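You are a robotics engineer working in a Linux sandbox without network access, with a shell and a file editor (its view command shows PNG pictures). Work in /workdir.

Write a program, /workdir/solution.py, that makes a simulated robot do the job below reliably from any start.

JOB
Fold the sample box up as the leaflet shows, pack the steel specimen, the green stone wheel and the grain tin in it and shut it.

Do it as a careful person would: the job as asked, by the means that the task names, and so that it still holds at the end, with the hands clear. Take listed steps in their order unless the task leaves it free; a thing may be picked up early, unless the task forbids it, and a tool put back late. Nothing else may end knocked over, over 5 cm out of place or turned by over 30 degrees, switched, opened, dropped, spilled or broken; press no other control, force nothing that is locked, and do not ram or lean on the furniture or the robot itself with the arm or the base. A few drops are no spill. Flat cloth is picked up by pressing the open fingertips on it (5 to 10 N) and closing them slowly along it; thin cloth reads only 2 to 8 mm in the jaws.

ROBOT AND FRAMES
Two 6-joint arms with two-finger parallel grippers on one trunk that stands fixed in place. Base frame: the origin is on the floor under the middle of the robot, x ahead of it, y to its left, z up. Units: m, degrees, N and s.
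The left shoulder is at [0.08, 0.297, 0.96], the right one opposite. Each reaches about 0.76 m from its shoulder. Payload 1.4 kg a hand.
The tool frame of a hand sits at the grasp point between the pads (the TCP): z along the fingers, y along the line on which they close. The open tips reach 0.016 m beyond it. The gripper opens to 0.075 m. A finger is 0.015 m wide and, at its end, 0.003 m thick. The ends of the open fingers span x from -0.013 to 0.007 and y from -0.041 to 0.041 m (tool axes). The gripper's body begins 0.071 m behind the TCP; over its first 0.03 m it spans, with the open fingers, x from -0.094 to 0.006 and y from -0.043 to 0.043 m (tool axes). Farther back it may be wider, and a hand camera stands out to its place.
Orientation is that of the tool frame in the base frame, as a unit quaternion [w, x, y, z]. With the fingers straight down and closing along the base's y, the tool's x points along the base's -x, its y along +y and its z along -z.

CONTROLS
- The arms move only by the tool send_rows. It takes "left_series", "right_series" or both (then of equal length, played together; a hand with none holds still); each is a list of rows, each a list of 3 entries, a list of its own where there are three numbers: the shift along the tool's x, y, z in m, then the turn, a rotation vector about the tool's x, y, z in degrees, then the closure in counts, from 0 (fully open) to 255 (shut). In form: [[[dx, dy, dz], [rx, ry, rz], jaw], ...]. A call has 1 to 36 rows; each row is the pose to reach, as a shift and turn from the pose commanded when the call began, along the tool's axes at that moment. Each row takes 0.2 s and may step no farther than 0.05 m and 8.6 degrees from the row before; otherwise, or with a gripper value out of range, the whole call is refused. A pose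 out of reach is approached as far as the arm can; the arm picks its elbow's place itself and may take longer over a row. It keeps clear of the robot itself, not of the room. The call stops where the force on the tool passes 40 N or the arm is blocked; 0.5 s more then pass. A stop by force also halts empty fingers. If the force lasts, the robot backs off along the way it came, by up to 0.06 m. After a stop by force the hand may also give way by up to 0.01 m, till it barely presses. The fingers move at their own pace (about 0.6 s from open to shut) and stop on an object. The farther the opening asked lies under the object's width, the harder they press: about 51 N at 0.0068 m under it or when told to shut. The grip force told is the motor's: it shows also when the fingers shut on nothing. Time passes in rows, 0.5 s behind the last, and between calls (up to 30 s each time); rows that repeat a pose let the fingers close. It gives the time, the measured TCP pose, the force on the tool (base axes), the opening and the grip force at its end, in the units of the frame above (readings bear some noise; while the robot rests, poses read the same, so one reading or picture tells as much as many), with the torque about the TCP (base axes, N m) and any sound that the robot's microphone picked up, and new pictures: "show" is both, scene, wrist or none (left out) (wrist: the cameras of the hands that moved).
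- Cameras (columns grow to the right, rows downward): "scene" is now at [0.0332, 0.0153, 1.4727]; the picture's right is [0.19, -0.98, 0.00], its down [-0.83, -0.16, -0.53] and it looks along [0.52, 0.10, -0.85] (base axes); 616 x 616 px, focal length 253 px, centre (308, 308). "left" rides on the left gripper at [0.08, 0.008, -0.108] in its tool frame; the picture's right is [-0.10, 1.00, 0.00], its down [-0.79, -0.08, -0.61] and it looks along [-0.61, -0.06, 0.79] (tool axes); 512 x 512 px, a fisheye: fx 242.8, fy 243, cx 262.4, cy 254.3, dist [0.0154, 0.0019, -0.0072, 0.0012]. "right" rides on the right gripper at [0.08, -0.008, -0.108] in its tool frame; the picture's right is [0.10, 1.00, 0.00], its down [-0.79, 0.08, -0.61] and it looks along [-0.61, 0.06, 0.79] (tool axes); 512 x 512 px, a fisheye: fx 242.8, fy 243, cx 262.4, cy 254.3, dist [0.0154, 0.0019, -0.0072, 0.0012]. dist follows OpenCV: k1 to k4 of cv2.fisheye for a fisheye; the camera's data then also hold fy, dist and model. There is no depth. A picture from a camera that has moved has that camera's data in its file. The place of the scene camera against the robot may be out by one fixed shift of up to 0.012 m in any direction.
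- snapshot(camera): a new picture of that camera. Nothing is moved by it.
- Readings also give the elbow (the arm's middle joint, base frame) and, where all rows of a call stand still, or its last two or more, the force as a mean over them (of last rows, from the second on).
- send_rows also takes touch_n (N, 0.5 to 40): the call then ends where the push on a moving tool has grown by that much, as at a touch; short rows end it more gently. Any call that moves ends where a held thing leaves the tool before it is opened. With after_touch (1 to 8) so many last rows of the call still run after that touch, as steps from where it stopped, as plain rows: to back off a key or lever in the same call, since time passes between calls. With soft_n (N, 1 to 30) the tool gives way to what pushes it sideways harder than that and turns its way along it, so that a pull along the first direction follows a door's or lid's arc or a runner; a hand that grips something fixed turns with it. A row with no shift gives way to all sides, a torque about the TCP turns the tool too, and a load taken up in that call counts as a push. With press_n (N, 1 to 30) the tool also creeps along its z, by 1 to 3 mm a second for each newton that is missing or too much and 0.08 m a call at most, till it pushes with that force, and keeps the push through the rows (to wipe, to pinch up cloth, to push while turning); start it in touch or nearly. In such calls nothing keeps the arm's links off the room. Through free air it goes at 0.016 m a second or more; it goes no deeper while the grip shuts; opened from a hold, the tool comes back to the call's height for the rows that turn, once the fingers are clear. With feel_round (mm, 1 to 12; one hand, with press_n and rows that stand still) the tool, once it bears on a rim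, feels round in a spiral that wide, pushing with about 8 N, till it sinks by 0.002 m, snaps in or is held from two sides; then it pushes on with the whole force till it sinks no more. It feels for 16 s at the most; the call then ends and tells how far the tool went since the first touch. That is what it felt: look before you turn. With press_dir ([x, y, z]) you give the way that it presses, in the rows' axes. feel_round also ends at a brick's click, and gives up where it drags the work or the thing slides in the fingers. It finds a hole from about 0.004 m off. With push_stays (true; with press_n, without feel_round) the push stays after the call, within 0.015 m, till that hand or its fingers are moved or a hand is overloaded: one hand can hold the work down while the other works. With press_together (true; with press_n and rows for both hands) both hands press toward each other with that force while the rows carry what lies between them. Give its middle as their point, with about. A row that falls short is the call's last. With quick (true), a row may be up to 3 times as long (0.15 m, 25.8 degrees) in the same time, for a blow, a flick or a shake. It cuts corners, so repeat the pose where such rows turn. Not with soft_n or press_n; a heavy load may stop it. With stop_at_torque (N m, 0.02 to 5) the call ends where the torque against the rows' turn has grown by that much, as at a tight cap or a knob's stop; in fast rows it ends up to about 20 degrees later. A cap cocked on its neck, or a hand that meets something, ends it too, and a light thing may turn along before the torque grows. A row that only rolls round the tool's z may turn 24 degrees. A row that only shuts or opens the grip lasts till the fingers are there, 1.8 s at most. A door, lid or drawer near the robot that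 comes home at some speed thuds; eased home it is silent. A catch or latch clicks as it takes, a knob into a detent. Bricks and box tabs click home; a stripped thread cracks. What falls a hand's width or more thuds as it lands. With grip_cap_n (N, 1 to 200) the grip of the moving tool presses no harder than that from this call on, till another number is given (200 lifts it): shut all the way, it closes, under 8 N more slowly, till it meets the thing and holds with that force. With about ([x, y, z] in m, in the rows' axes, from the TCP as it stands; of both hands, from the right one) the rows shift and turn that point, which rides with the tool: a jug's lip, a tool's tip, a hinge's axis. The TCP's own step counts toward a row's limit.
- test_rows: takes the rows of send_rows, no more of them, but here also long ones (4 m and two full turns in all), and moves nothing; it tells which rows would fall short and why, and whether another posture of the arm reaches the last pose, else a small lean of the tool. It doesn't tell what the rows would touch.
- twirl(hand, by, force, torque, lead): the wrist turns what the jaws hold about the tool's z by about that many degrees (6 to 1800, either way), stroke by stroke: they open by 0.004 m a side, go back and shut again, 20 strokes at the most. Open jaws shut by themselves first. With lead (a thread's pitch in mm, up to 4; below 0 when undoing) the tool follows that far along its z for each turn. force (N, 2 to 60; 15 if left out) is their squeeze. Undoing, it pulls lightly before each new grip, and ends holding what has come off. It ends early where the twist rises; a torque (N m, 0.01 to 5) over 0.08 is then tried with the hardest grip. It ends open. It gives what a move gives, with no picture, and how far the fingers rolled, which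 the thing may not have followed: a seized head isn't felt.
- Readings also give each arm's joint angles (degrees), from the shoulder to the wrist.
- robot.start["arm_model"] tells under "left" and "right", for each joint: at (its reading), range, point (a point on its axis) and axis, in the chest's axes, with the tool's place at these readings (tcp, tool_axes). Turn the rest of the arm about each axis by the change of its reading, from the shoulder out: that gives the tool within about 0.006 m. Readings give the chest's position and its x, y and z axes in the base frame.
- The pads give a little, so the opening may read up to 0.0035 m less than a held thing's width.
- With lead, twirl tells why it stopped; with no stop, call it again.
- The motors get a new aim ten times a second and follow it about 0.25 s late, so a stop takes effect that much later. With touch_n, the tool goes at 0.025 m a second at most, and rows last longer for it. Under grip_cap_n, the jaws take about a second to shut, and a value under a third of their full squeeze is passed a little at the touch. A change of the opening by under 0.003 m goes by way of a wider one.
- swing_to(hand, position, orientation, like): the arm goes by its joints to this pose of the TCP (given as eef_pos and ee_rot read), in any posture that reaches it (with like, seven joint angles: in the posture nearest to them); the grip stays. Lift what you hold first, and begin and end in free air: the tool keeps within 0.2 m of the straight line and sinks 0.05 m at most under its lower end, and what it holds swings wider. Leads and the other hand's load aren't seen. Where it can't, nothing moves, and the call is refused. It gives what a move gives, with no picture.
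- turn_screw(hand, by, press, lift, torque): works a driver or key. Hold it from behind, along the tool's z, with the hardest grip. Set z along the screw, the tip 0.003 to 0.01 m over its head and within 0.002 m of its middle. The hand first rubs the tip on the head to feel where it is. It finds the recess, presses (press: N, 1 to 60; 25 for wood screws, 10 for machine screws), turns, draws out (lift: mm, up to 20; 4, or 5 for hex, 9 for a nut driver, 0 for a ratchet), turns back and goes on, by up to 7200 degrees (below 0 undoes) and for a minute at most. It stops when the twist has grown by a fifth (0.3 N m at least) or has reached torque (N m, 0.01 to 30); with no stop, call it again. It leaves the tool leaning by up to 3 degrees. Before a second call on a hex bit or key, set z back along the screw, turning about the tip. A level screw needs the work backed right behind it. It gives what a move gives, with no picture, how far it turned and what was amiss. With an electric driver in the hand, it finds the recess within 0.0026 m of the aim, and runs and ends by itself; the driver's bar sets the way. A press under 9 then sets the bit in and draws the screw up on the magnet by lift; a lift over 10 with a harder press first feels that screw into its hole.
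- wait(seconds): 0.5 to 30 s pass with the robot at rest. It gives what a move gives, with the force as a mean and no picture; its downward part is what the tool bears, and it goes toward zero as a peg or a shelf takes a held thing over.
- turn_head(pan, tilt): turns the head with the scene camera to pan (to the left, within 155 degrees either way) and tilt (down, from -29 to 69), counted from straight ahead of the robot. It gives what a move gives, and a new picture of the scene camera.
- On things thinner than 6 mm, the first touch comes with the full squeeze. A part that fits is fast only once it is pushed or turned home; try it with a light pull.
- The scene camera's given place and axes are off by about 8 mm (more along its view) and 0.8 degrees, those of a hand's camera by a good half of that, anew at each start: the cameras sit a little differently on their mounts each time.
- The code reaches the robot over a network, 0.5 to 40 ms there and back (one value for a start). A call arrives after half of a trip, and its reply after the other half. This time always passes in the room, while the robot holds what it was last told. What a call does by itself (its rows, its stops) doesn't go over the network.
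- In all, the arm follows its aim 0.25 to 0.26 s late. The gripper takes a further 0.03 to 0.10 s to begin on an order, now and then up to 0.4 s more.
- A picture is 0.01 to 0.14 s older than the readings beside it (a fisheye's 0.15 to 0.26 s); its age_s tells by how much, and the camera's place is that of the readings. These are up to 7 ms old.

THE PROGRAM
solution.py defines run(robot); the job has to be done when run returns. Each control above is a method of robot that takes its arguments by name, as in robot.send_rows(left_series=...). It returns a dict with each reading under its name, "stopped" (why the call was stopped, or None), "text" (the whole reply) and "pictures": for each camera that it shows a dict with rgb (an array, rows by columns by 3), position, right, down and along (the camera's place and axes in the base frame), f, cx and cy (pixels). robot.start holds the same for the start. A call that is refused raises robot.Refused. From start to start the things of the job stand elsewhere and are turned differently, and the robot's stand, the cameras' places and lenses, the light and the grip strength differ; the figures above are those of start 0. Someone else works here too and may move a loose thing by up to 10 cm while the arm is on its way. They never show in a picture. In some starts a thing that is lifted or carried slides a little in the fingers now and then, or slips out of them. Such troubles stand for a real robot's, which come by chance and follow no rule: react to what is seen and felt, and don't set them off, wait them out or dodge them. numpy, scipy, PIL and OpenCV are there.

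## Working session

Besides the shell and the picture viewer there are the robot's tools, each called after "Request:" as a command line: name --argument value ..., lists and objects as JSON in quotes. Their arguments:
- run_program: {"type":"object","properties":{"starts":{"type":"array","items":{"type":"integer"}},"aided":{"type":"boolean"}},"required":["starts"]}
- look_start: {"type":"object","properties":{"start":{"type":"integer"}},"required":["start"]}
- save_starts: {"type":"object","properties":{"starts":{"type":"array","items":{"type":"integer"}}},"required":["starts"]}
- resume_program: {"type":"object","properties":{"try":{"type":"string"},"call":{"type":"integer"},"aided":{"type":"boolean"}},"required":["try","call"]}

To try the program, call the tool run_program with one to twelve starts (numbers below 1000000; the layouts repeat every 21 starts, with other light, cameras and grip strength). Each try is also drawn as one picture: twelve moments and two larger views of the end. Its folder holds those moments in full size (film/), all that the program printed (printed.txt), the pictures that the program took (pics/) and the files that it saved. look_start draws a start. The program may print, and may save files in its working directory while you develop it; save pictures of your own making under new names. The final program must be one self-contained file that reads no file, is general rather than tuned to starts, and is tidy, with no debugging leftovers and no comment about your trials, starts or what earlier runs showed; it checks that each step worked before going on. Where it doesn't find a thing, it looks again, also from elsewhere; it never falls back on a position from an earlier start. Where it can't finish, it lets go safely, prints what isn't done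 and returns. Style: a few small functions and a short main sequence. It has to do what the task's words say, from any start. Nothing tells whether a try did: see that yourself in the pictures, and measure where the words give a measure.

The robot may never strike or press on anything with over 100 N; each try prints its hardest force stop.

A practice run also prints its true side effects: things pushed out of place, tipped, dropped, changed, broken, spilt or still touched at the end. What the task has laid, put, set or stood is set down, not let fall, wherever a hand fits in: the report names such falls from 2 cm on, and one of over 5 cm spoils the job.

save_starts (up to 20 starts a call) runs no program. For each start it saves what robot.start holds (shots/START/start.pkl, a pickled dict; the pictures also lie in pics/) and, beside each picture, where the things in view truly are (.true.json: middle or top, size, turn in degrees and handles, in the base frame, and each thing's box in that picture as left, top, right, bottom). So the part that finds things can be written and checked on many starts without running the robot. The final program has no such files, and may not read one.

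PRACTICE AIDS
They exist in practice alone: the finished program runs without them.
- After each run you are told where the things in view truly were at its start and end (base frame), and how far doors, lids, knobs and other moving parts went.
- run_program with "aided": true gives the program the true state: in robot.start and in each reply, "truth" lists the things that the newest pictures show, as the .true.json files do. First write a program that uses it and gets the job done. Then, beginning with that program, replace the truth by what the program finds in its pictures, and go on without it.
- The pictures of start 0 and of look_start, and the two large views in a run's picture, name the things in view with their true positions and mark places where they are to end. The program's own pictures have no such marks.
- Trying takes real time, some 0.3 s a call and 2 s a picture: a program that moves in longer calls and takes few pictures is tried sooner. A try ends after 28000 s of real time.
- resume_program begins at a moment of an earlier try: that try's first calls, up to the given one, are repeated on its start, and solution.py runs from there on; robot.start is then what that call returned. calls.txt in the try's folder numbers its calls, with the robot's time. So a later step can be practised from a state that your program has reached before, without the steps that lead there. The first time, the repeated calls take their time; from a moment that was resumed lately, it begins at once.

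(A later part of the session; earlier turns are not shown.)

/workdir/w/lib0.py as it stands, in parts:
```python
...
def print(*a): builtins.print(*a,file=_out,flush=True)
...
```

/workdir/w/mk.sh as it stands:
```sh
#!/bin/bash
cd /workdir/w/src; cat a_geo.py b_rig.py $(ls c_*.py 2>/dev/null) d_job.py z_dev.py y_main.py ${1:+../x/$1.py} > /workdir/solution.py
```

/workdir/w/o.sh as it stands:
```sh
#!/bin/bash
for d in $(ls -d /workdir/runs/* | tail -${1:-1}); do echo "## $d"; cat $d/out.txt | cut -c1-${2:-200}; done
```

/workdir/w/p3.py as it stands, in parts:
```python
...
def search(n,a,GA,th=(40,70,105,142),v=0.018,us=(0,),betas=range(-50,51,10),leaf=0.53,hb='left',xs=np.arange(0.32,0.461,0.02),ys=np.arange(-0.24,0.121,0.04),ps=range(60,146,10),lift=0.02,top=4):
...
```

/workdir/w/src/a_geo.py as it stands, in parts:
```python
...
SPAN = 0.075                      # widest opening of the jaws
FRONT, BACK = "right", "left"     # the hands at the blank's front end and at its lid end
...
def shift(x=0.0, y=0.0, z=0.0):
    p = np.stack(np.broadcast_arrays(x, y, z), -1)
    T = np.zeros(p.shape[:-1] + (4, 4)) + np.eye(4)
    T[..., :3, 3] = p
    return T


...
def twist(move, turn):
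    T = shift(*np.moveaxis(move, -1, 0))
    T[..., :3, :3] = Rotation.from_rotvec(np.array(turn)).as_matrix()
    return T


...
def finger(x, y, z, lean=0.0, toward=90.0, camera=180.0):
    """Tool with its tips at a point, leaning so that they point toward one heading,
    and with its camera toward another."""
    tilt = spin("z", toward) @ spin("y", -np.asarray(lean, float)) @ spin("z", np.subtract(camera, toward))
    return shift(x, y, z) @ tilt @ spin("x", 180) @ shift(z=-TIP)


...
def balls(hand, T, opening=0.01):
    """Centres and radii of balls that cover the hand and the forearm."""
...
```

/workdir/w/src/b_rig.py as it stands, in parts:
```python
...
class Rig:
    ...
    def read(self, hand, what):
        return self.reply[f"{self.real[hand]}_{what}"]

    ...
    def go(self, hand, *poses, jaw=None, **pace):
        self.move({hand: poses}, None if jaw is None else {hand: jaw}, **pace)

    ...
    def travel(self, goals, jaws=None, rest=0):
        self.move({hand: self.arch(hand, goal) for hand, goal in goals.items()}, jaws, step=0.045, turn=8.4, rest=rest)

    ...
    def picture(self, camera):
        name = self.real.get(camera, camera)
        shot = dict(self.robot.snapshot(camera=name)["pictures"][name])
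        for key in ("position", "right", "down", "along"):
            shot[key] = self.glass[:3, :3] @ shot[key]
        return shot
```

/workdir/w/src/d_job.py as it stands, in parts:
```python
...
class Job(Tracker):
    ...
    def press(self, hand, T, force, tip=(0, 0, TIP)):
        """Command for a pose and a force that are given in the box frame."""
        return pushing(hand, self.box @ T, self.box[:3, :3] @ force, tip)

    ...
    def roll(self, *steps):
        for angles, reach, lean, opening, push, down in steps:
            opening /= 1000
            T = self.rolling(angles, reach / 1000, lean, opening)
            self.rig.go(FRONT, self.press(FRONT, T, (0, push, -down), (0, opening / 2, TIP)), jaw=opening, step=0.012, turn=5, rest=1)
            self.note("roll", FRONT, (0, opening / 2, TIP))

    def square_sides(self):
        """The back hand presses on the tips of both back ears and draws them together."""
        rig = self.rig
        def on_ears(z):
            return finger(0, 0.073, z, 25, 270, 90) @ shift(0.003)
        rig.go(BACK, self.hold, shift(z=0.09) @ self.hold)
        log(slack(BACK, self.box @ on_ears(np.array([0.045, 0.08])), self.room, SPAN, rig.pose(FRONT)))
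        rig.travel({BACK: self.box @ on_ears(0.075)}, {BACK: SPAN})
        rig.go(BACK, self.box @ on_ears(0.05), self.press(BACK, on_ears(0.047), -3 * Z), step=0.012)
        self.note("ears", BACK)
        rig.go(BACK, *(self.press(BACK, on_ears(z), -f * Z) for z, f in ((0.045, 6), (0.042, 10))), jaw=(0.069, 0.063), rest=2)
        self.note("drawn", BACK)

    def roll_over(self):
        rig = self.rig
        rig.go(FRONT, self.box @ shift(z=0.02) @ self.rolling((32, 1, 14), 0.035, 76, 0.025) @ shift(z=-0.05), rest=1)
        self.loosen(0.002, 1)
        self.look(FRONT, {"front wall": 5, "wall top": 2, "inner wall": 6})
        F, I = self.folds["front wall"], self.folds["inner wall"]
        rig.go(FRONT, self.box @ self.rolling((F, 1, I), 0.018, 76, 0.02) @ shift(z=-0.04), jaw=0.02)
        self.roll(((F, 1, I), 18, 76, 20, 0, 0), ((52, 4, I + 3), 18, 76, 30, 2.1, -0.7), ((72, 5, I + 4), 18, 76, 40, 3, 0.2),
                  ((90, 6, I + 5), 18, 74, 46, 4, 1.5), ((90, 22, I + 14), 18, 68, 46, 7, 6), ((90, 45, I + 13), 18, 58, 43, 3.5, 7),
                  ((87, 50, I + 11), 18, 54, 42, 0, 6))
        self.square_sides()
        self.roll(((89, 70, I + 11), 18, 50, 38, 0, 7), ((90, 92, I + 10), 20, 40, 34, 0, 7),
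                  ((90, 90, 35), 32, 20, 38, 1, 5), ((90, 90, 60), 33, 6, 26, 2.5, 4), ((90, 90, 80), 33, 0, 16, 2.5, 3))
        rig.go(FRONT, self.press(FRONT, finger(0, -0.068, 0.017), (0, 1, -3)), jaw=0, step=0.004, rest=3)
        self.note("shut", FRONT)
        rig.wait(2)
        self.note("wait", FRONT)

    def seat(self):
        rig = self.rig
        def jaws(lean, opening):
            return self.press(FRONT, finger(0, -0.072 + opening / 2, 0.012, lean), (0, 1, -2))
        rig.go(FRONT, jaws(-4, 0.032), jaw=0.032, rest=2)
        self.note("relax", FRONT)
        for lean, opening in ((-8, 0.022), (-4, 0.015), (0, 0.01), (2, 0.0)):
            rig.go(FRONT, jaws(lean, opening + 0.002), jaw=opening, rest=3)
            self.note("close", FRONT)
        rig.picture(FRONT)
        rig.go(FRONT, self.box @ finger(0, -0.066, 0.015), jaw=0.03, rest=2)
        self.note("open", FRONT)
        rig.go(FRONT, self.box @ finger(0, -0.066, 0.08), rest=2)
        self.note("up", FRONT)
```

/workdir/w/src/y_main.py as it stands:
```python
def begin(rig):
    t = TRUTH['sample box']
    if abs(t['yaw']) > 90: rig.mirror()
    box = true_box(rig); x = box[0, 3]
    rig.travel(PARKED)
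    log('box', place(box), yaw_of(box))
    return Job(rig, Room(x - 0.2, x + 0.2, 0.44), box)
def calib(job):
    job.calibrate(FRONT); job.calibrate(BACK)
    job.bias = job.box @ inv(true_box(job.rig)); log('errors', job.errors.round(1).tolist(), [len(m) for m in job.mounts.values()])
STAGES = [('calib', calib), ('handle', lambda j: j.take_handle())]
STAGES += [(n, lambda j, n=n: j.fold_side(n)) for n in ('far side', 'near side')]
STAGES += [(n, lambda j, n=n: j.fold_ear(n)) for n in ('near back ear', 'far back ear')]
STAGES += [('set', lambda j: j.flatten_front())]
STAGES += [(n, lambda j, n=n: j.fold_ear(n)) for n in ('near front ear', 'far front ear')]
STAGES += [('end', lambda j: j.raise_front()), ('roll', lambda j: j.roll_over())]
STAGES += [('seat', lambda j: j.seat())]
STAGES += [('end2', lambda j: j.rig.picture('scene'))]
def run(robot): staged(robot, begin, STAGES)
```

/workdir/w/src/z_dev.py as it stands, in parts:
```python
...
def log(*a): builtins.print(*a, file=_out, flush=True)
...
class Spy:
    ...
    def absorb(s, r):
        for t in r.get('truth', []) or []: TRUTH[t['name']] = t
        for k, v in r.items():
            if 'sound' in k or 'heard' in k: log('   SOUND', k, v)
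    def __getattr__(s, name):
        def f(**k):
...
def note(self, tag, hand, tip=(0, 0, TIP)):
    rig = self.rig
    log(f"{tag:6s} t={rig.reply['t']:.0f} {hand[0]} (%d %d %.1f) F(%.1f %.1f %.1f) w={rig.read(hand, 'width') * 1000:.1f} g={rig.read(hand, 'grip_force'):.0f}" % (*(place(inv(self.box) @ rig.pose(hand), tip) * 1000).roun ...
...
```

View /workdir/runs/056_start18/film.png

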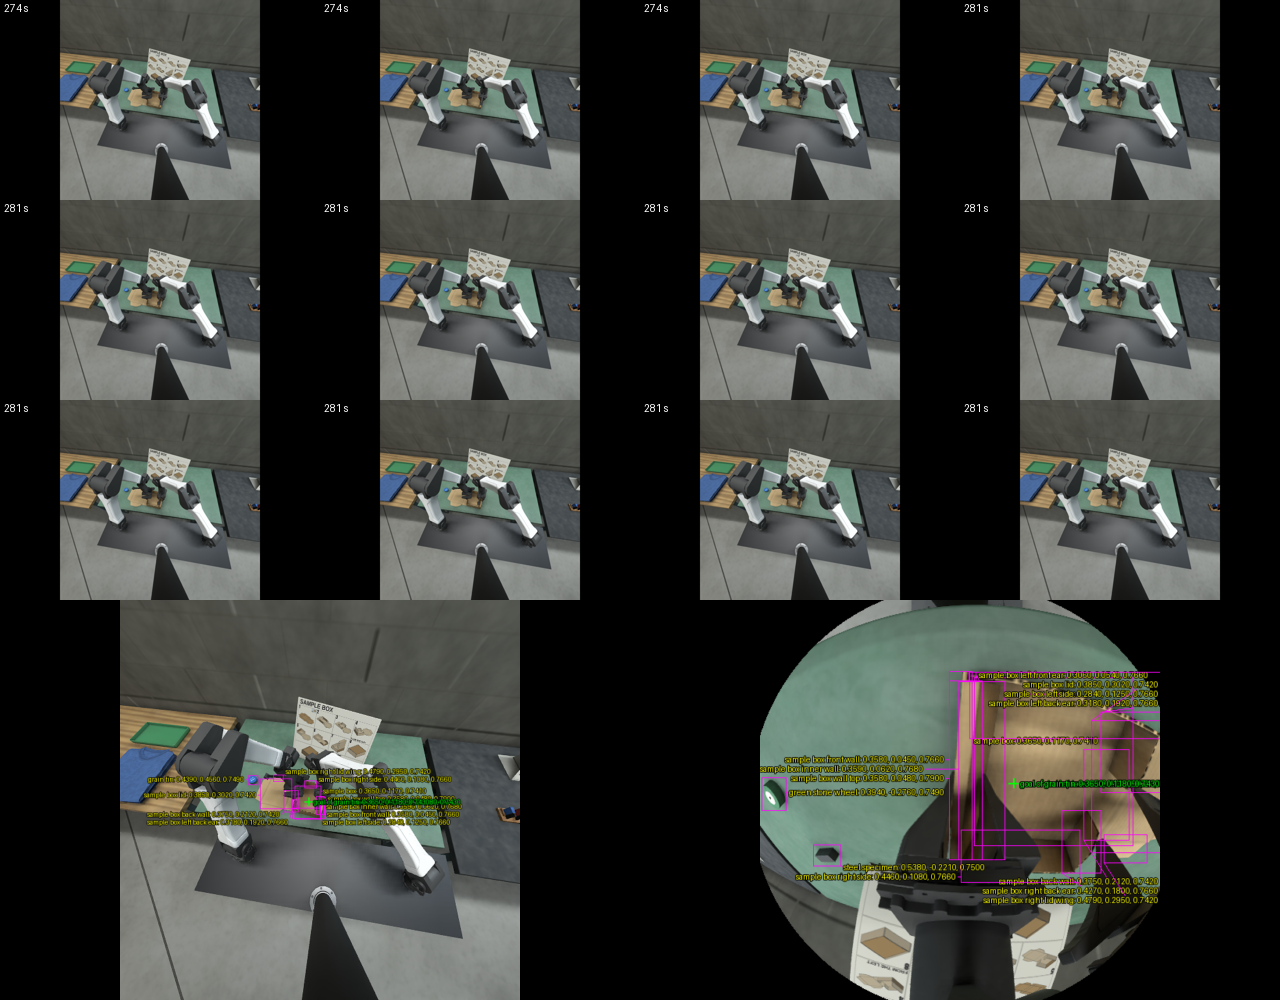

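```bash
cd /workdir/w; python - <<'E'
import re
s=open('src/d_job.py').read()
i=s.index("    def seat(self):")
s=s[:i]+'''    def seat(self):
        rig = self.rig
        def jaws(z, opening, down):
            return self.press(FRONT, finger(0, -0.07 + opening / 2, z, 0), (0, 0, -down))
        rig.go(BACK, self.box @ finger(0, 0.08, 0.05, 25, 270, 90), self.box @ finger(0, 0.12, 0.09, 25, 270, 90))
        for z, opening, down in ((0.015, 0.03, 4), (0.008, 0.036, 4), (0.005, 0.036, 2), (0.007, 0.022, 0), (0.007, 0.015, 0), (0.007, 0.01, 0), (0.007, 0, 0)):
            rig.go(FRONT, jaws(z, max(opening, 0.009), down), jaw=opening, rest=3)
            self.note("close", FRONT)
        rig.picture(FRONT)
        rig.go(FRONT, self.box @ finger(0, -0.066, 0.015), jaw=0.03, rest=2)
        self.note("open", FRONT)
        rig.go(FRONT, self.box @ finger(0, -0.066, 0.08), rest=2)
        self.note("up", FRONT)
'''
open('src/d_job.py','w').write(s)
E
./mk.sh
```

```text
(no output)
```

Request:
resume_program --try "054_start18" --call 164 --aided true

```text
start 18: the program ran to its end; ended at 279 s after 3 calls; force stops 0; side effects: sample box front is still touched; sample box inner is still touched; picture: runs/057_start18/film.png
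truly, at the start (base frame, m): sample box middle [0.359, 0.009, 0.741], turned 5.0 degrees; steel specimen middle [0.538, -0.221, 0.75], turned 108.0 degrees; sample box inside top [0.359, 0.011, 0.743], turned 5.0 degrees; green stone wheel middle [0.395, -0.275, 0.749], turned 56.0 degrees; grain tin middle [0.439, 0.456, 0.749], turned 141.0 degrees; sample box inner wall middle [0.372, -0.14, 0.741], turned to 0.0 degrees (shut 90.0, open 0.0); sample box lid middle [0.344, 0.195, 0.741], turned to 0.0 degrees (shut 90.0, open 0.0); sample box wall top middle [0.37, -0.113, 0.741], turned to -0.0 degrees (shut 90.0, open 0.0); sample box back wall middle [0.352, 0.105, 0.741], turned to -0.0 degrees (shut 90.0, open 0.0); sample box front wall middle [0.367, -0.086, 0.741], turned to -0.0 degrees (shut 90.0, open 0.0); sample box right lid wing middle [0.439, 0.206, 0.741], turned to 0.0 degrees (shut 90.0, open 0.0); sample box right back ear middle [0.457, 0.113, 0.741], turned to 0.0 degrees (shut 90.0, open 0.0); sample box left lid wing middle [0.249, 0.19, 0.741], turned to 0.0 degrees (shut 90.0, open 0.0); sample box lid flap middle [0.337, 0.281, 0.741], turned to 0.0 degrees (shut 90.0, open 0.0); sample box left front ear middle [0.262, -0.096, 0.741], turned to -0.0 degrees (shut 90.0, open 0.0); sample box left back ear middle [0.246, 0.096, 0.741], turned to 0.0 degrees (shut 90.0, open 0.0)
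truly, at the end (base frame, m): sample box middle [0.365, 0.115, 0.742], turned -6.0 degrees; steel specimen middle [0.538, -0.221, 0.75], turned 108.0 degrees; sample box inside top [0.365, 0.117, 0.743], turned -6.0 degrees; green stone wheel middle [0.394, -0.276, 0.749], turned 56.0 degrees; grain tin middle [0.439, 0.456, 0.749], turned 141.0 degrees; sample box wall top middle [0.358, 0.047, 0.79], turned to 95.8 degrees (shut 90.0, open 0.0); sample box inner wall middle [0.359, 0.059, 0.767], turned to 63.7 degrees (shut 90.0, open 0.0); sample box front wall middle [0.358, 0.044, 0.766], turned to 88.7 degrees (shut 90.0, open 0.0); sample box left front ear middle [0.306, 0.053, 0.766], turned to 89.6 degrees (shut 90.0, open 0.0); sample box right back ear middle [0.427, 0.181, 0.765], turned to 83.4 degrees (shut 90.0, open 0.0); sample box back wall middle [0.375, 0.211, 0.741], turned to 0.2 degrees (shut 90.0, open 0.0); sample box left back ear middle [0.318, 0.193, 0.765], turned to 81.9 degrees (shut 90.0, open 0.0); sample box left side middle [0.284, 0.124, 0.766], turned to 90.5 degrees (shut 90.0, open 0.0); sample box right side middle [0.446, 0.107, 0.766], turned to 90.4 degrees (shut 90.0, open 0.0); sample box lid middle [0.384, 0.301, 0.742], turned to -0.1 degrees (shut 90.0, open 0.0); sample box right lid wing middle [0.479, 0.294, 0.742], turned to 0.5 degrees (shut 90.0, open 0.0)
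truly, parts that move: sample box inner wall turns from 90 (shut) to 0 (open) degrees: 0 at the start, 0 to 63.7 on the way, 63.7 at the end; sample box lid turns from 90 (shut) to 0 (open) degrees: 0 at the start, -0.1 to 0 on the way, -0.1 at the end; sample box wall top turns from 90 (shut) to 0 (open) degrees: -0 at the start, -0 to 96.2 on the way, 95.8 at the end; sample box back wall turns from 90 (shut) to 0 (open) degrees: -0 at the start, -0 to 0.3 on the way, 0.2 at the end; sample box front wall turns from 90 (shut) to 0 (open) degrees: -0 at the start, -0 to 88.7 on the way, 88.7 at the end; sample box right lid wing turns from 90 (shut) to 0 (open) degrees: 0 at the start, 0 to 0.5 on the way, 0.5 at the end; sample box right back ear turns from 90 (shut) to 0 (open) degrees: 0 at the start, 0 to 84 on the way, 83.4 at the end; sample box left lid wing turns from 90 (shut) to 0 (open) degrees: 0 at the start, 0 to 0 on the way, 0 at the end
```

```bash
cd /workdir; w/o.sh 1
```

```text
## /workdir/runs/057_start18
==== seat (call 165)
    row 2 (row 2: the arm would meet the other arm; short by 0.005 m and 1.0 degrees) ['left hand out of reach, approached as far as the arm can: row 2 (row 2: the arm would meet the other arm; short 
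TROUBLE row 2 (row 2: the arm would meet the other arm; short by 0.005 m and 1.0 degrees) ['line 905, in seat', 'line 313, in go', 'line 279, in move', 'line 309, in send']
```

```bash
cd /workdir/w; cat S.py | head -30; cat > q1.py <<'E'
from S import *
import re
for run in ('056','057'):
    t=open(f'/workdir/runs/{run}_start18/stop.txt').read().split('t: 2')[-1]
    def pose(h):
        p=eval(re.search(h+r'_eef_pos: (.*)',t)[1]); w,x,y,z=eval(re.search(h+r'_ee_rot: (.*)',t)[1])
        return twist(np.array(p),Rotation.from_quat([x,y,z,w]).as_rotvec())
    A,B=pose('right'),pose('left')
    ca,ra=balls('right',A,0.03); cb,rb=balls('left',B,0.06)
    d=norm(ca[:,None]-cb,axis=-1)-ra[:,None]-rb
    for k in np.argsort(d.ravel())[:5]:
        i,j=np.unravel_index(k,d.shape); print(run,i,j,(d[i,j]*1000).round(),ca[i],cb[j])
E
python q1.py
```

```text
import os,pickle,glob,time
src=''.join(open('/workdir/w/src/'+f).read() for f in sorted(os.listdir('/workdir/w/src')) if f[0] in 'abcd' and f.endswith('.py'))
log=print
exec(compile(src,'src','exec'))
np.set_printoptions(suppress=True,precision=2,linewidth=200)
from PIL import Image
def frames_of(folds): return np.stack(np.broadcast_arrays(*[panel(n,folds) for n in PANELS]),-3)
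def draw(view,frames,hands,img=None,col=(255,0,0),col2=(0,0,255)):
    img=view.shot['rgb'].copy() if img is None else img
    _,_,px,nr,oc=visible_edges(view,frames,hands)
    for p,o in zip(px,oc): cv2.circle(img,(int(p[0]*8+.5),int(p[1]*8+.5)),7,col2 if o else col,-1,cv2.LINE_AA,3)
    return img
056 30 30 -11.0 [0.43 0.14 0.95] [0.44 0.19 0.98]
056 30 29 -3.0 [0.43 0.14 0.95] [0.41 0.2  0.97]
056 30 5 3.0 [0.43 0.14 0.95] [0.4  0.15 0.9 ]
056 29 5 5.0 [0.41 0.11 0.95] [0.4  0.15 0.9 ]
056 29 30 16.0 [0.41 0.11 0.95] [0.44 0.19 0.98]
057 30 5 5.0 [0.43 0.11 0.96] [0.4  0.15 0.92]
057 29 5 15.0 [0.41 0.08 0.96] [0.4  0.15 0.92]
057 30 30 22.0 [0.43 0.11 0.96] [0.44 0.19 1.  ]
057 30 4 24.0 [0.43 0.11 0.96] [0.37 0.15 0.92]
057 29 4 26.0 [0.41 0.08 0.96] [0.37 0.15 0.92]
```

```bash
cd /workdir/w; python - <<'E'
import re
s=open('src/d_job.py').read()
i=s.index("        self.roll(((89, 70, I + 11)")
s=s[:i]+'''        self.roll(((89, 70, I + 11), 18, 50, 42, 0, 7), ((90, 92, I + 10), 20, 40, 42, 0, 7))
        rig.go(BACK, self.on_ears(0.06), jaw=SPAN)
        rig.travel({BACK: shift(0, 0.1, 0.05) @ self.on_ears(0.06)})
        self.note("alone", FRONT)

    def seat(self):
        rig = self.rig
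        def jaws(z, opening, down):
            return self.press(FRONT, finger(0, -0.07 + opening / 2, z, 0), (0, 0, -down))
        self.roll(((90, 90, 35), 30, 22, 46, 0, 6), ((90, 90, 50), 42, 6, 46, 0, 4))
        for z, opening, down in ((0.006, 0.04, 3), (0.007, 0.022, 0), (0.007, 0.015, 0), (0.007, 0.01, 0), (0.007, 0, 0)):
            rig.go(FRONT, jaws(z, max(opening, 0.009), down), jaw=opening, rest=3)
            self.note("close", FRONT)
        rig.picture(FRONT)
        rig.go(FRONT, self.box @ finger(0, -0.066, 0.015), jaw=0.03, rest=2)
        self.note("open", FRONT)
        rig.go(FRONT, self.box @ finger(0, -0.066, 0.08), rest=2)
        self.note("up", FRONT)
'''
s=s.replace('''        def on_ears(z):
            return finger(0, 0.073, z, 25, 270, 90) @ shift(0.003)
''','''        on_ears = lambda z: inv(self.box) @ self.on_ears(z)
''').replace('''    def square_sides(self):''','''    def on_ears(self, z):
        return self.box @ finger(0, 0.073, z, 25, 270, 90) @ shift(0.003)

    def square_sides(self):''')
open('src/d_job.py','w').write(s)
E
./mk.sh
```

```text
(no output)
```

Request:
resume_program --try "053_start18" --call 140 --aided true

```text
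start 18: the program ran to its end; ended at 289 s after 36 calls; force stops 0; side effects: none; picture: runs/058_start18/film.png
truly, at the start (base frame, m): sample box middle [0.359, 0.009, 0.741], turned 5.0 degrees; steel specimen middle [0.538, -0.221, 0.75], turned 108.0 degrees; sample box inside top [0.359, 0.011, 0.743], turned 5.0 degrees; green stone wheel middle [0.395, -0.275, 0.749], turned 56.0 degrees; grain tin middle [0.439, 0.456, 0.749], turned 141.0 degrees; sample box inner wall middle [0.372, -0.14, 0.741], turned to 0.0 degrees (shut 90.0, open 0.0); sample box lid middle [0.344, 0.195, 0.741], turned to 0.0 degrees (shut 90.0, open 0.0); sample box wall top middle [0.37, -0.113, 0.741], turned to -0.0 degrees (shut 90.0, open 0.0); sample box back wall middle [0.352, 0.105, 0.741], turned to -0.0 degrees (shut 90.0, open 0.0); sample box front wall middle [0.367, -0.086, 0.741], turned to -0.0 degrees (shut 90.0, open 0.0); sample box right lid wing middle [0.439, 0.206, 0.741], turned to 0.0 degrees (shut 90.0, open 0.0); sample box right back ear middle [0.457, 0.113, 0.741], turned to 0.0 degrees (shut 90.0, open 0.0); sample box left lid wing middle [0.249, 0.19, 0.741], turned to 0.0 degrees (shut 90.0, open 0.0); sample box lid flap middle [0.337, 0.281, 0.741], turned to 0.0 degrees (shut 90.0, open 0.0); sample box left front ear middle [0.262, -0.096, 0.741], turned to -0.0 degrees (shut 90.0, open 0.0); sample box left back ear middle [0.246, 0.096, 0.741], turned to 0.0 degrees (shut 90.0, open 0.0)
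truly, at the end (base frame, m): sample box middle [0.36, 0.113, 0.742], turned -6.0 degrees; steel specimen middle [0.538, -0.221, 0.75], turned 108.0 degrees; sample box inside top [0.36, 0.114, 0.743], turned -6.0 degrees; green stone wheel middle [0.394, -0.276, 0.749], turned 56.0 degrees; grain tin middle [0.439, 0.456, 0.749], turned 141.0 degrees; sample box wall top middle [0.353, 0.045, 0.79], turned to 78.2 degrees (shut 90.0, open 0.0); sample box inner wall middle [0.353, 0.048, 0.767], turned to 100.7 degrees (shut 90.0, open 0.0); sample box front wall middle [0.352, 0.041, 0.766], turned to 89.5 degrees (shut 90.0, open 0.0); sample box left front ear middle [0.3, 0.05, 0.766], turned to 89.6 degrees (shut 90.0, open 0.0); sample box right front ear middle [0.405, 0.039, 0.766], turned to 89.6 degrees (shut 90.0, open 0.0); sample box lid middle [0.378, 0.298, 0.742], turned to -0.0 degrees (shut 90.0, open 0.0); sample box left side middle [0.278, 0.121, 0.766], turned to 88.7 degrees (shut 90.0, open 0.0); sample box right side middle [0.441, 0.105, 0.766], turned to 88.7 degrees (shut 90.0, open 0.0); sample box back wall middle [0.369, 0.208, 0.742], turned to -0.0 degrees (shut 90.0, open 0.0); sample box left back ear middle [0.311, 0.196, 0.766], turned to 67.7 degrees (shut 90.0, open 0.0); sample box left lid wing middle [0.284, 0.31, 0.742], turned to 0.5 degrees (shut 90.0, open 0.0)
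truly, parts that move: sample box inner wall turns from 90 (shut) to 0 (open) degrees: 0 at the start, 0 to 102.8 on the way, 100.7 at the end; sample box lid turns from 90 (shut) to 0 (open) degrees: 0 at the start, -0.1 to 0 on the way, -0 at the end; sample box wall top turns from 90 (shut) to 0 (open) degrees: -0 at the start, -0 to 98 on the way, 78.2 at the end; sample box back wall turns from 90 (shut) to 0 (open) degrees: -0 at the start, -0 to 0.1 on the way, -0 at the end; sample box front wall turns from 90 (shut) to 0 (open) degrees: -0 at the start, -0 to 92.8 on the way, 89.5 at the end; sample box right lid wing turns from 90 (shut) to 0 (open) degrees: 0 at the start, 0 to 0 on the way, 0 at the end; sample box right back ear turns from 90 (shut) to 0 (open) degrees: 0 at the start, 0 to 83.2 on the way, 68 at the end; sample box left lid wing turns from 90 (shut) to 0 (open) degrees: 0 at the start, 0 to 0.5 on the way, 0.5 at the end
```

```bash
cd /workdir; w/o.sh 1
```

```text
## /workdir/runs/058_start18
==== roll (call 141)
look143 r 176/13 d(-2 -1 0|-0 -0 -1) F:31/31 T:1/1 I:14/12 box(1 2) y0 z0 t0 S=84 s=82 Ef=82 ef=82 Eb=83 eb=83 F=31 I=12 
roll   t=249 r (0 -134 41.8) F(0.3 -1.0 0.7) w=20.1 g=0 box(1 2) y0 z0 t0 
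roll   t=251 r (-1 -112 59.6) F(-0.8 -0.1 -1.5) w=30.1 g=0 box(1 2) y0 z0 t0 F=51 T=2 
roll   t=252 r (0 -88 71.3) F(0.1 -1.6 0.6) w=39.8 g=0 box(1 2) y0 z0 t0 Ef=86 ef=85 F=71 T=4 I=15 
roll   t=253 r (0 -63 74.0) F(0.8 -1.0 0.1) w=46.0 g=0 box(1 2) y0 z0 t0 Ef=90 ef=90 F=90 
roll   t=254 r (0 -55 69.3) F(-0.4 -3.6 5.3) w=46.4 g=2 box(1 2) y0 z0 t0 Ef=105 ef=103 T=13 I=24 
roll   t=255 r (0 -49 62.8) F(0.0 -2.8 6.5) w=44.0 g=2 box(1 2) y0 z0 t0 Ef=110 ef=107 F=93 T=32 I=26 
roll   t=257 r (0 -52 62.9) F(-0.1 -1.0 6.5) w=42.9 g=3 box(1 2) y0 z0 t0 Ef=100 ef=98 I=25 
[37.286 37.291]
ears   t=264 l (0 75 43.6) F(1.1 0.4 1.8) w=74.8 g=0 box(1 2) y0 z0 t0 
drawn  t=266 l (-1 80 37.6) F(1.0 1.5 6.4) w=62.1 g=0 box(1 2) y0 z0 t0 s=85 Ef=94 Eb=78 eb=77 
roll   t=267 r (0 -49 55.9) F(-0.5 0.2 7.6) w=42.8 g=2 box(1 2) y0 z0 t0 ef=93 T=53 
roll   t=268 r (0 -48 41.8) F(-0.3 0.1 6.0) w=42.9 g=2 box(1 2) y0 z0 t0 S=90 s=90 T=93 
alone  t=270 r (0 -66 25.7) F(-0.4 0.1 4.9) w=42.8 g=1 box(1 -3) y0 z0 t0 Ef=90 ef=90 Eb=67 eb=67 T=97 I=22 
==== seat (call 160)
roll   t=273 r (0 -41 30.1) F(-0.9 -1.2 3.7) w=46.0 g=2 box(1 -3) y0 z0 t0 I=28 
roll   t=274 r (0 -38 13.9) F(-1.1 -0.2 2.2) w=46.2 g=2 box(1 -12) y0 z0 t0 I=31 
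    stopped in row 4 (right hand): the held thing left the tool; the commanded pose is now the []
close  t=277 r (1 -53 3.6) F(1.7 1.6 0.9) w=41.2 g=10 box(0 -2) y0 z0 t0 F=87 T=86 I=49 
    stopped in row 4 (right hand): the held thing left the tool; the commanded pose is now the []
    stopped in row 1 (right hand): the held thing left the tool; the commanded pose is now the []
close  t=280 r (0 -58 5.5) F(1.3 2.0 0.5) w=25.2 g=2 box(-4 3) y0 z1 t0 T=80 I=80 
    stopped in row 4 (right hand): the held thing left the tool; the commanded pose is now the []
close  t=282 r (0 -61 5.7) F(-0.6 0.6 0.5) w=15.1 g=1 box(-4 4) y0 z0 t0 T=72 I=101 
close  t=284 r (0 -64 7.4) F(-0.7 -0.2 -0.3) w=10.4 g=1 box(-4 4) y0 z0 t0 T=77 
close  t=286 r (0 -64 7.4) F(-0.7 0.4 0.0) w=8.4 g=39 box(-3 4) y0 z1 t0 
open   t=287 r (-1 -66 10.5) F(0.2 -0.8 -0.9) w=29.6 g=0 box(-3 4) y0 z1 t0 
up     t=288 r (0 -66 75.7) F(-0.4 0.7 -0.1) w=29.6 g=0 box(-3 4) y0 z1 t0 
==== end2 (call 175)
```

```bash
cd /workdir; cat runs/058_start18/calls.txt | tail -22 | cut -c1-250; grep -il click runs/*/*.txt; grep -i -h -E "sound|heard|click" runs/*/stop.txt | sort | uniq -c | head
```

```text
155 265.6 s send_rows
156 266.7 s send_rows
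157 267.8 s send_rows
158 268.7 s send_rows
159 270.4 s send_rows
160 271.4 s wait
161 273.0 s send_rows
162 274.3 s send_rows
163 275.9 s send_rows
164 277.2 s send_rows
165 278.5 s send_rows
166 279.3 s send_rows
167 280.2 s send_rows
168 281.5 s send_rows
169 282.2 s send_rows
170 284.0 s send_rows
171 285.6 s send_rows
172 285.6 s snapshot
173 286.7 s send_rows
174 288.2 s send_rows
175 289.2 s wait
176 289.2 s snapshot
```

View /workdir/runs/058_start18/film.png

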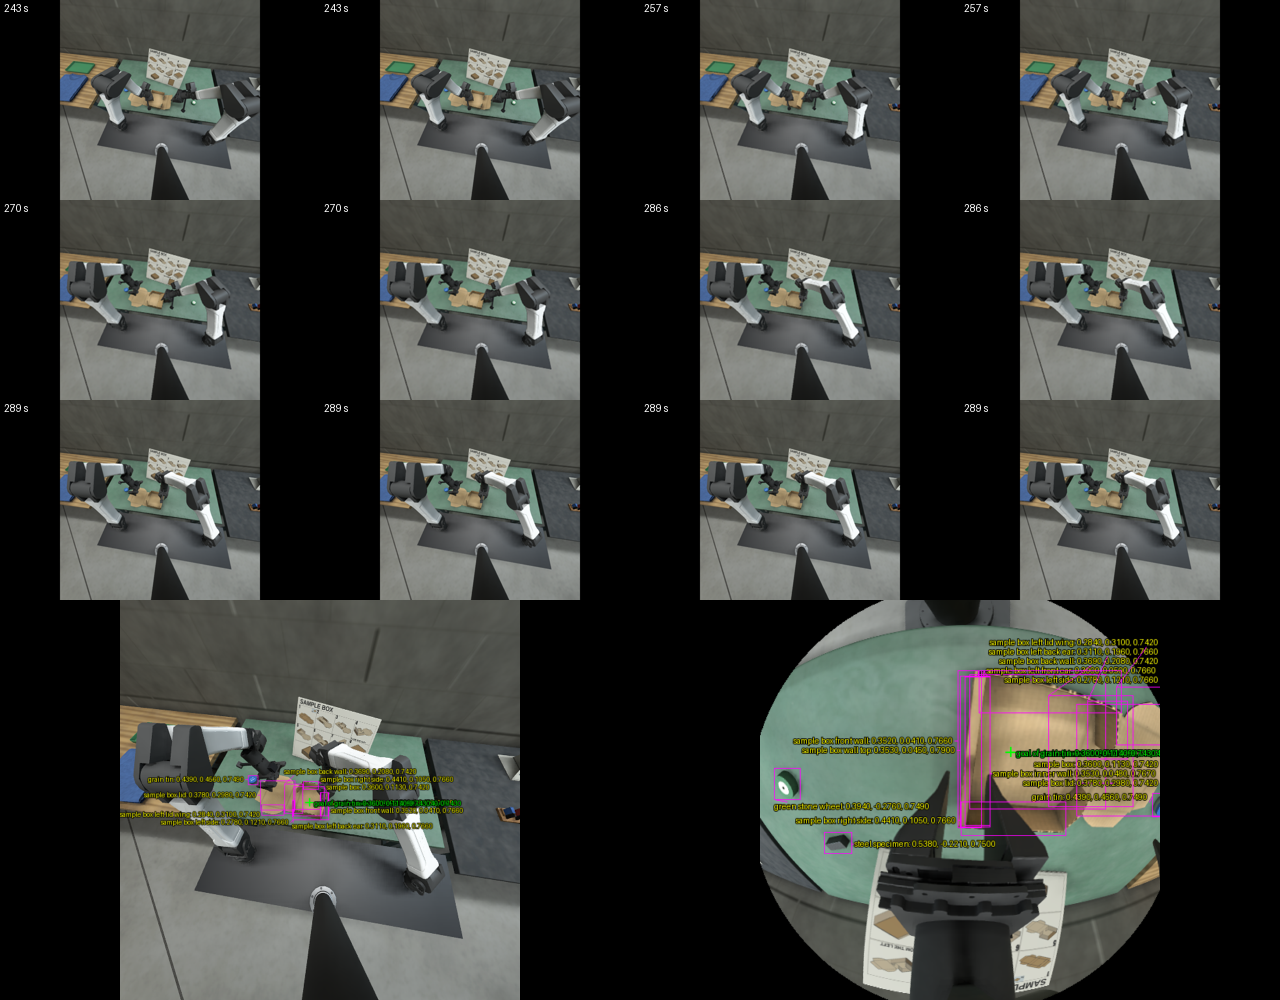

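```bash
cd /workdir/w; python - <<'E'
s=open('src/z_dev.py').read()
s=s.replace("""        for k, v in r.items():
            if 'sound' in k or 'heard' in k: log('   SOUND', k, v)
""","""        for l in r.get('text', '').splitlines():
            if re.search('sound|hear|click|thud|microph', l): log('   SOUND', l[:200], [k for k in r if re.search('sound|hear|click', k)])
""")
open('src/z_dev.py','w').write(s)
E
cat > x/1.py <<'E'
def test(j):
    rig = j.rig
    rig.go(FRONT, j.box @ finger(0, -0.066, 0.07), jaw=0, rest=2)
    for f in (0, 5, 10, 18, 25):
        rig.go(FRONT, j.press(FRONT, finger(0, -0.065, 0.051), -f * Z), rest=3, step=0.01)
        j.note('press', FRONT)
    rig.go(FRONT, j.box @ finger(0, -0.066, 0.07), rest=2)
    j.note('up', FRONT)
    rig.travel({FRONT: j.box @ finger(-0.02, 0.03, 0.06, 25, 270, 90)}, {FRONT: SPAN}, rest=1)
    j.note('up', FRONT)
    rig.picture(FRONT)
STAGES[-1] = ('end2', test)
E
./mk.sh 1
```

```text
(no output)
```

Request:
resume_program --try "058_start18" --call 175 --aided true

```text
start 18: the program ran to its end; ended at 303 s after 10 calls; force stops 0; side effects: none; picture: runs/059_start18/film.png
truly, at the start (base frame, m): sample box middle [0.359, 0.009, 0.741], turned 5.0 degrees; steel specimen middle [0.538, -0.221, 0.75], turned 108.0 degrees; sample box inside top [0.359, 0.011, 0.743], turned 5.0 degrees; green stone wheel middle [0.395, -0.275, 0.749], turned 56.0 degrees; grain tin middle [0.439, 0.456, 0.749], turned 141.0 degrees; sample box inner wall middle [0.372, -0.14, 0.741], turned to 0.0 degrees (shut 90.0, open 0.0); sample box lid middle [0.344, 0.195, 0.741], turned to 0.0 degrees (shut 90.0, open 0.0); sample box wall top middle [0.37, -0.113, 0.741], turned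 to -0.0 degrees (shut 90.0, open 0.0); sample box back wall middle [0.352, 0.105, 0.741], turned to -0.0 degrees (shut 90.0, open 0.0); sample box front wall middle [0.367, -0.086, 0.741], turned to -0.0 degrees (shut 90.0, open 0.0); sample box right lid wing middle [0.439, 0.206, 0.741], turned to 0.0 degrees (shut 90.0, open 0.0); sample box right back ear middle [0.457, 0.113, 0.741], turned to 0.0 degrees (shut 90.0, open 0.0); sample box left lid wing middle [0.249, 0.19, 0.741], turned to 0.0 degrees (shut 90.0, open 0.0); sample box lid flap middle [0.337, 0.281, 0.741], turned to 0.0 degrees (shut 90.0, open 0.0); sample box left front ear middle [0.262, -0.096, 0.741], turned to -0.0 degrees (shut 90.0, open 0.0); sample box left back ear middle [0.246, 0.096, 0.741], turned to 0.0 degrees (shut 90.0, open 0.0)
truly, at the end (base frame, m): sample box middle [0.359, 0.112, 0.742], turned -6.0 degrees; steel specimen middle [0.538, -0.221, 0.75], turned 108.0 degrees; sample box inside top [0.359, 0.114, 0.743], turned -6.0 degrees; green stone wheel middle [0.394, -0.276, 0.749], turned 56.0 degrees; grain tin middle [0.439, 0.456, 0.749], turned 141.0 degrees; sample box wall top middle [0.352, 0.044, 0.79], turned to 85.5 degrees (shut 90.0, open 0.0); sample box left side middle [0.278, 0.12, 0.766], turned to 89.0 degrees (shut 90.0, open 0.0); sample box inner wall middle [0.353, 0.048, 0.766], turned to 93.6 degrees (shut 90.0, open 0.0); sample box front wall middle [0.352, 0.041, 0.766], turned to 89.4 degrees (shut 90.0, open 0.0); sample box left front ear middle [0.3, 0.049, 0.766], turned to 89.6 degrees (shut 90.0, open 0.0); sample box left back ear middle [0.31, 0.196, 0.766], turned to 67.7 degrees (shut 90.0, open 0.0); sample box right front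 ear middle [0.405, 0.039, 0.766], turned to 89.6 degrees (shut 90.0, open 0.0); sample box right side middle [0.441, 0.104, 0.766], turned to 89.0 degrees (shut 90.0, open 0.0); sample box right back ear middle [0.424, 0.184, 0.766], turned to 68.1 degrees (shut 90.0, open 0.0); sample box back wall middle [0.369, 0.208, 0.742], turned to -0.0 degrees (shut 90.0, open 0.0); sample box lid middle [0.378, 0.298, 0.741], turned to 0.0 degrees (shut 90.0, open 0.0)
truly, parts that move: sample box inner wall turns from 90 (shut) to 0 (open) degrees: 0 at the start, 0 to 102.8 on the way, 93.6 at the end; sample box lid turns from 90 (shut) to 0 (open) degrees: 0 at the start, -0.1 to 0 on the way, 0 at the end; sample box wall top turns from 90 (shut) to 0 (open) degrees: -0 at the start, -0 to 98 on the way, 85.5 at the end; sample box back wall turns from 90 (shut) to 0 (open) degrees: -0 at the start, -0.3 to 0.1 on the way, -0 at the end; sample box front wall turns from 90 (shut) to 0 (open) degrees: -0 at the start, -0 to 92.8 on the way, 89.4 at the end; sample box right lid wing turns from 90 (shut) to 0 (open) degrees: 0 at the start, 0 to 0 on the way, 0 at the end; sample box right back ear turns from 90 (shut) to 0 (open) degrees: 0 at the start, 0 to 83.2 on the way, 68.1 at the end; sample box left lid wing turns from 90 (shut) to 0 (open) degrees: 0 at the start, 0 to 0.5 on the way, 0.5 at the end
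```

```bash
cd /workdir; w/o.sh 1; ls runs/059*/pics
```

```text
## /workdir/runs/059_start18
==== end2 (call 176)
press  t=293 r (2 -63 55.5) F(0.1 0.2 0.2) w=0.0 g=39 box(-3 4) y0 z1 t0 S=89 s=89 Ef=90 ef=90 Eb=68 eb=68 F=90 T=78 I=101 
   SOUND heard: click, click ['heard']
press  t=294 r (1 -63 51.0) F(0.2 2.0 6.8) w=0.0 g=38 box(-3 4) y0 z0 t0 
press  t=296 r (1 -64 49.8) F(-0.5 -0.8 9.6) w=0.0 g=38 box(-3 4) y0 z0 t0 
press  t=298 r (1 -65 48.5) F(-1.3 0.3 15.7) w=0.0 g=39 box(-3 4) y0 z0 t0 T=81 
press  t=299 r (0 -65 46.7) F(-0.9 0.9 20.7) w=0.0 g=39 box(-3 4) y0 z1 t0 T=85 I=94 
up     t=301 r (0 -66 64.0) F(-0.3 0.4 -0.2) w=0.0 g=38 box(-4 3) y0 z1 t0 
    row 8 (row 8: joint 4, 6 at its end (1 is at the shoulder); short by 0.004 m and 4.0 degre ['right hand out of reach, approached as far as the arm can: row 8 (row 8: joint 4, 6 at its end (1 is at
TROUBLE row 8 (row 8: joint 4, 6 at its end (1 is at the shoulder); short by 0.004 m and 4.0 degrees) ['line 325, in travel', 'line 279, in move', 'line 309, in send']
225_scene.json
225_scene.png
```

```bash
cd /workdir/w; cat mock2.py; cat st1.py; cat st3.py | head -40
```

```text
"""offline dry run: perfect arms"""
import sys,pickle,runpy,os,numpy as np
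sys.path.insert(0,'/workdir/w')
from truth import truth
os.chdir('/tmp'); S=runpy.run_path('/workdir/solution.py'); globals().update({k:S[k] for k in 'twist Rotation slack Room norm place inv turn_of joints'.split()})
class Mock:
    real=False
    class Refused(Exception): pass
    def __init__(s,n):
        s.start=pickle.load(open(f'/workdir/shots/{n}/start.pkl','rb')); s.start['truth']=list(truth(n).values())
        q=lambda h:s.start[h+'_ee_rot']
        s.T={h:twist(s.start[h+'_eef_pos'],Rotation.from_quat(q(h)[1:]+q(h)[:1]).as_rotvec()) for h in ('left','right')}; s.w={h:0.075 for h in s.T}; s.t=0; s.n=0
    def reply(s):
        r=dict(s.start); r['t']=s.t; s.n+=1
        for h in s.T:
            q=Rotation.from_matrix(s.T[h][:3,:3]).as_quat(); r[h+'_eef_pos']=list(s.T[h][:3,3]); r[h+'_ee_rot']=[q[3],*q[:3]]; r[h+'_width']=max(s.w[h],0.0022)
        return r
    def send_rows(s,left_series=None,right_series=None,**k):
        R={h:x for h,x in (('left',left_series),('right',right_series)) if x}; T0=dict(s.T); P={h:[] for h in s.T}
        n=len(next(iter(R.values()))); assert n<=36
        for i in range(n):
            for h in R:
                p,rv,j=R[h][i]; T=T0[h]@twist(p,np.radians(rv)); D=inv(s.T[h])@T; assert norm(place(D))<=0.05 and np.degrees(norm(turn_of(D)))<=8.6
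                s.T[h]=T; s.w[h]=0.075*(1-j/255)
            for h in P: P[h].append(s.T[h])
        s.t+=0.2*n+0.5
        for h in R:
            T=np.array(P[h]); m=slack(h,T,None,s.w[h],solid=False); o=slack(h,T,None,s.w[h],other=np.array(P['left' if h=='right' else 'right']),solid=False)
            if m.min()<6: S['log']('  MOCK call',s.n+1,h,'slack',m.min().round(),'row',m.argmin(),'of',n,joints(h,T[m.argmin()])[0].round(),place(T[m.argmin()]))
            elif o.min()<6: S['log']('  MOCK call',s.n+1,h,'other',o.min().round(),'row',o.argmin(),'of',n)
        return s.reply()
    def wait(s,seconds): s.t+=seconds; return s.reply()
    def snapshot(s,camera): return s.reply()
m=Mock(int(sys.argv[1])); S['run'](m)
for l in open('/tmp/out.txt'):
    if len(sys.argv)>2 or ' t=' not in l: print(l.rstrip()[:200])
print('mock time',round(m.t),'calls',m.n)
from S import *
import itertools,sys
class R: pass
def mk(room,folds):
    j=Job.__new__(Job); j.room=room; j.box=on_table(0.36,0,0); j.folds=dict.fromkeys(CREASES,0.0); j.folds.update({"front wall": 1, "wall top": 8, "inner wall": 26}); j.folds.update(folds)
    j.handle=panel("inner wall", j.folds) @ pinch(-0.012, 0.018, -8, 1); return j
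import S
msg=[]
S.__dict__['log']=lambda *a: msg.append(a); S.__dict__['ENOUGH']=30
def st(j,poses):
    try: j.station(poses)
    except Trouble: pass
    a=msg[-1]; return f"({a[1][0]:.2f},{a[1][1]:5.2f},{a[2]:3.0f}) {a[4]:3.0f}"
ROOMS=[Room(0.13,0.53,0.44),Room(0.22,0.62,0.44),Room(0.32,0.72,0.44)]
if __name__=='__main__':
  t=time.time()
  for name in ('far front ear','near front ear','far back ear','near back ear'):
    up = 1 if name in ("far front ear", "near back ear") else -1
    for side in (1,-1):
      for sl in (60,75,90,105,120):
        grip = pinch(up * -0.002, 0.033, up * sl, side); out=[]
        for room in ROOMS:
            j=mk(room,{'far side':85,'near side':85})
            at=lambda a: panel(name,{**j.folds,name:a})@grip
            out.append(st(j,[(j.handle,at(a)) for a in (-12,20,50,100,143)]+[(j.handle,at(-12)@shift(z=-0.04)),(j.handle,at(85)@shift(z=-0.04))]))
        print(name,side,sl,*out)
  print(time.time()-t)
from st1 import *
F={'far side':85,'near side':85,**{a+' '+b+' ear':83 for a in ('far','near') for b in ('front','back')}}
j=mk(ROOMS[0],F)
grip=pinch(-0.012, 0.018, -8, 1)
ups=[j.wall(a)@grip for a in [(54, 0, 36)]]; fs=[finger(0, y, z) for y, z in ((-0.15, 0.07), (-0.06, 0.05), (-0.068, 0.015))]
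for x in (0.32,0.35,0.38):
 for y in (-0.08,0,0.08):
  out=[]
  for yaw in (-20,-5,10,25):
    j.box=on_table(x,y,yaw)
    j.hold_pose(0,0.025,CARD,fs+ups); a=min(slack(FRONT,j.box@T,ROOMS[0]) for T in fs+ups+[j.handle]); out+=['%d %3d %3d: %2d/%2d |'%(*[int(x) for x in msg[-1] if not isinstance(x,str)],a)]
  print(x,y,*out)
```

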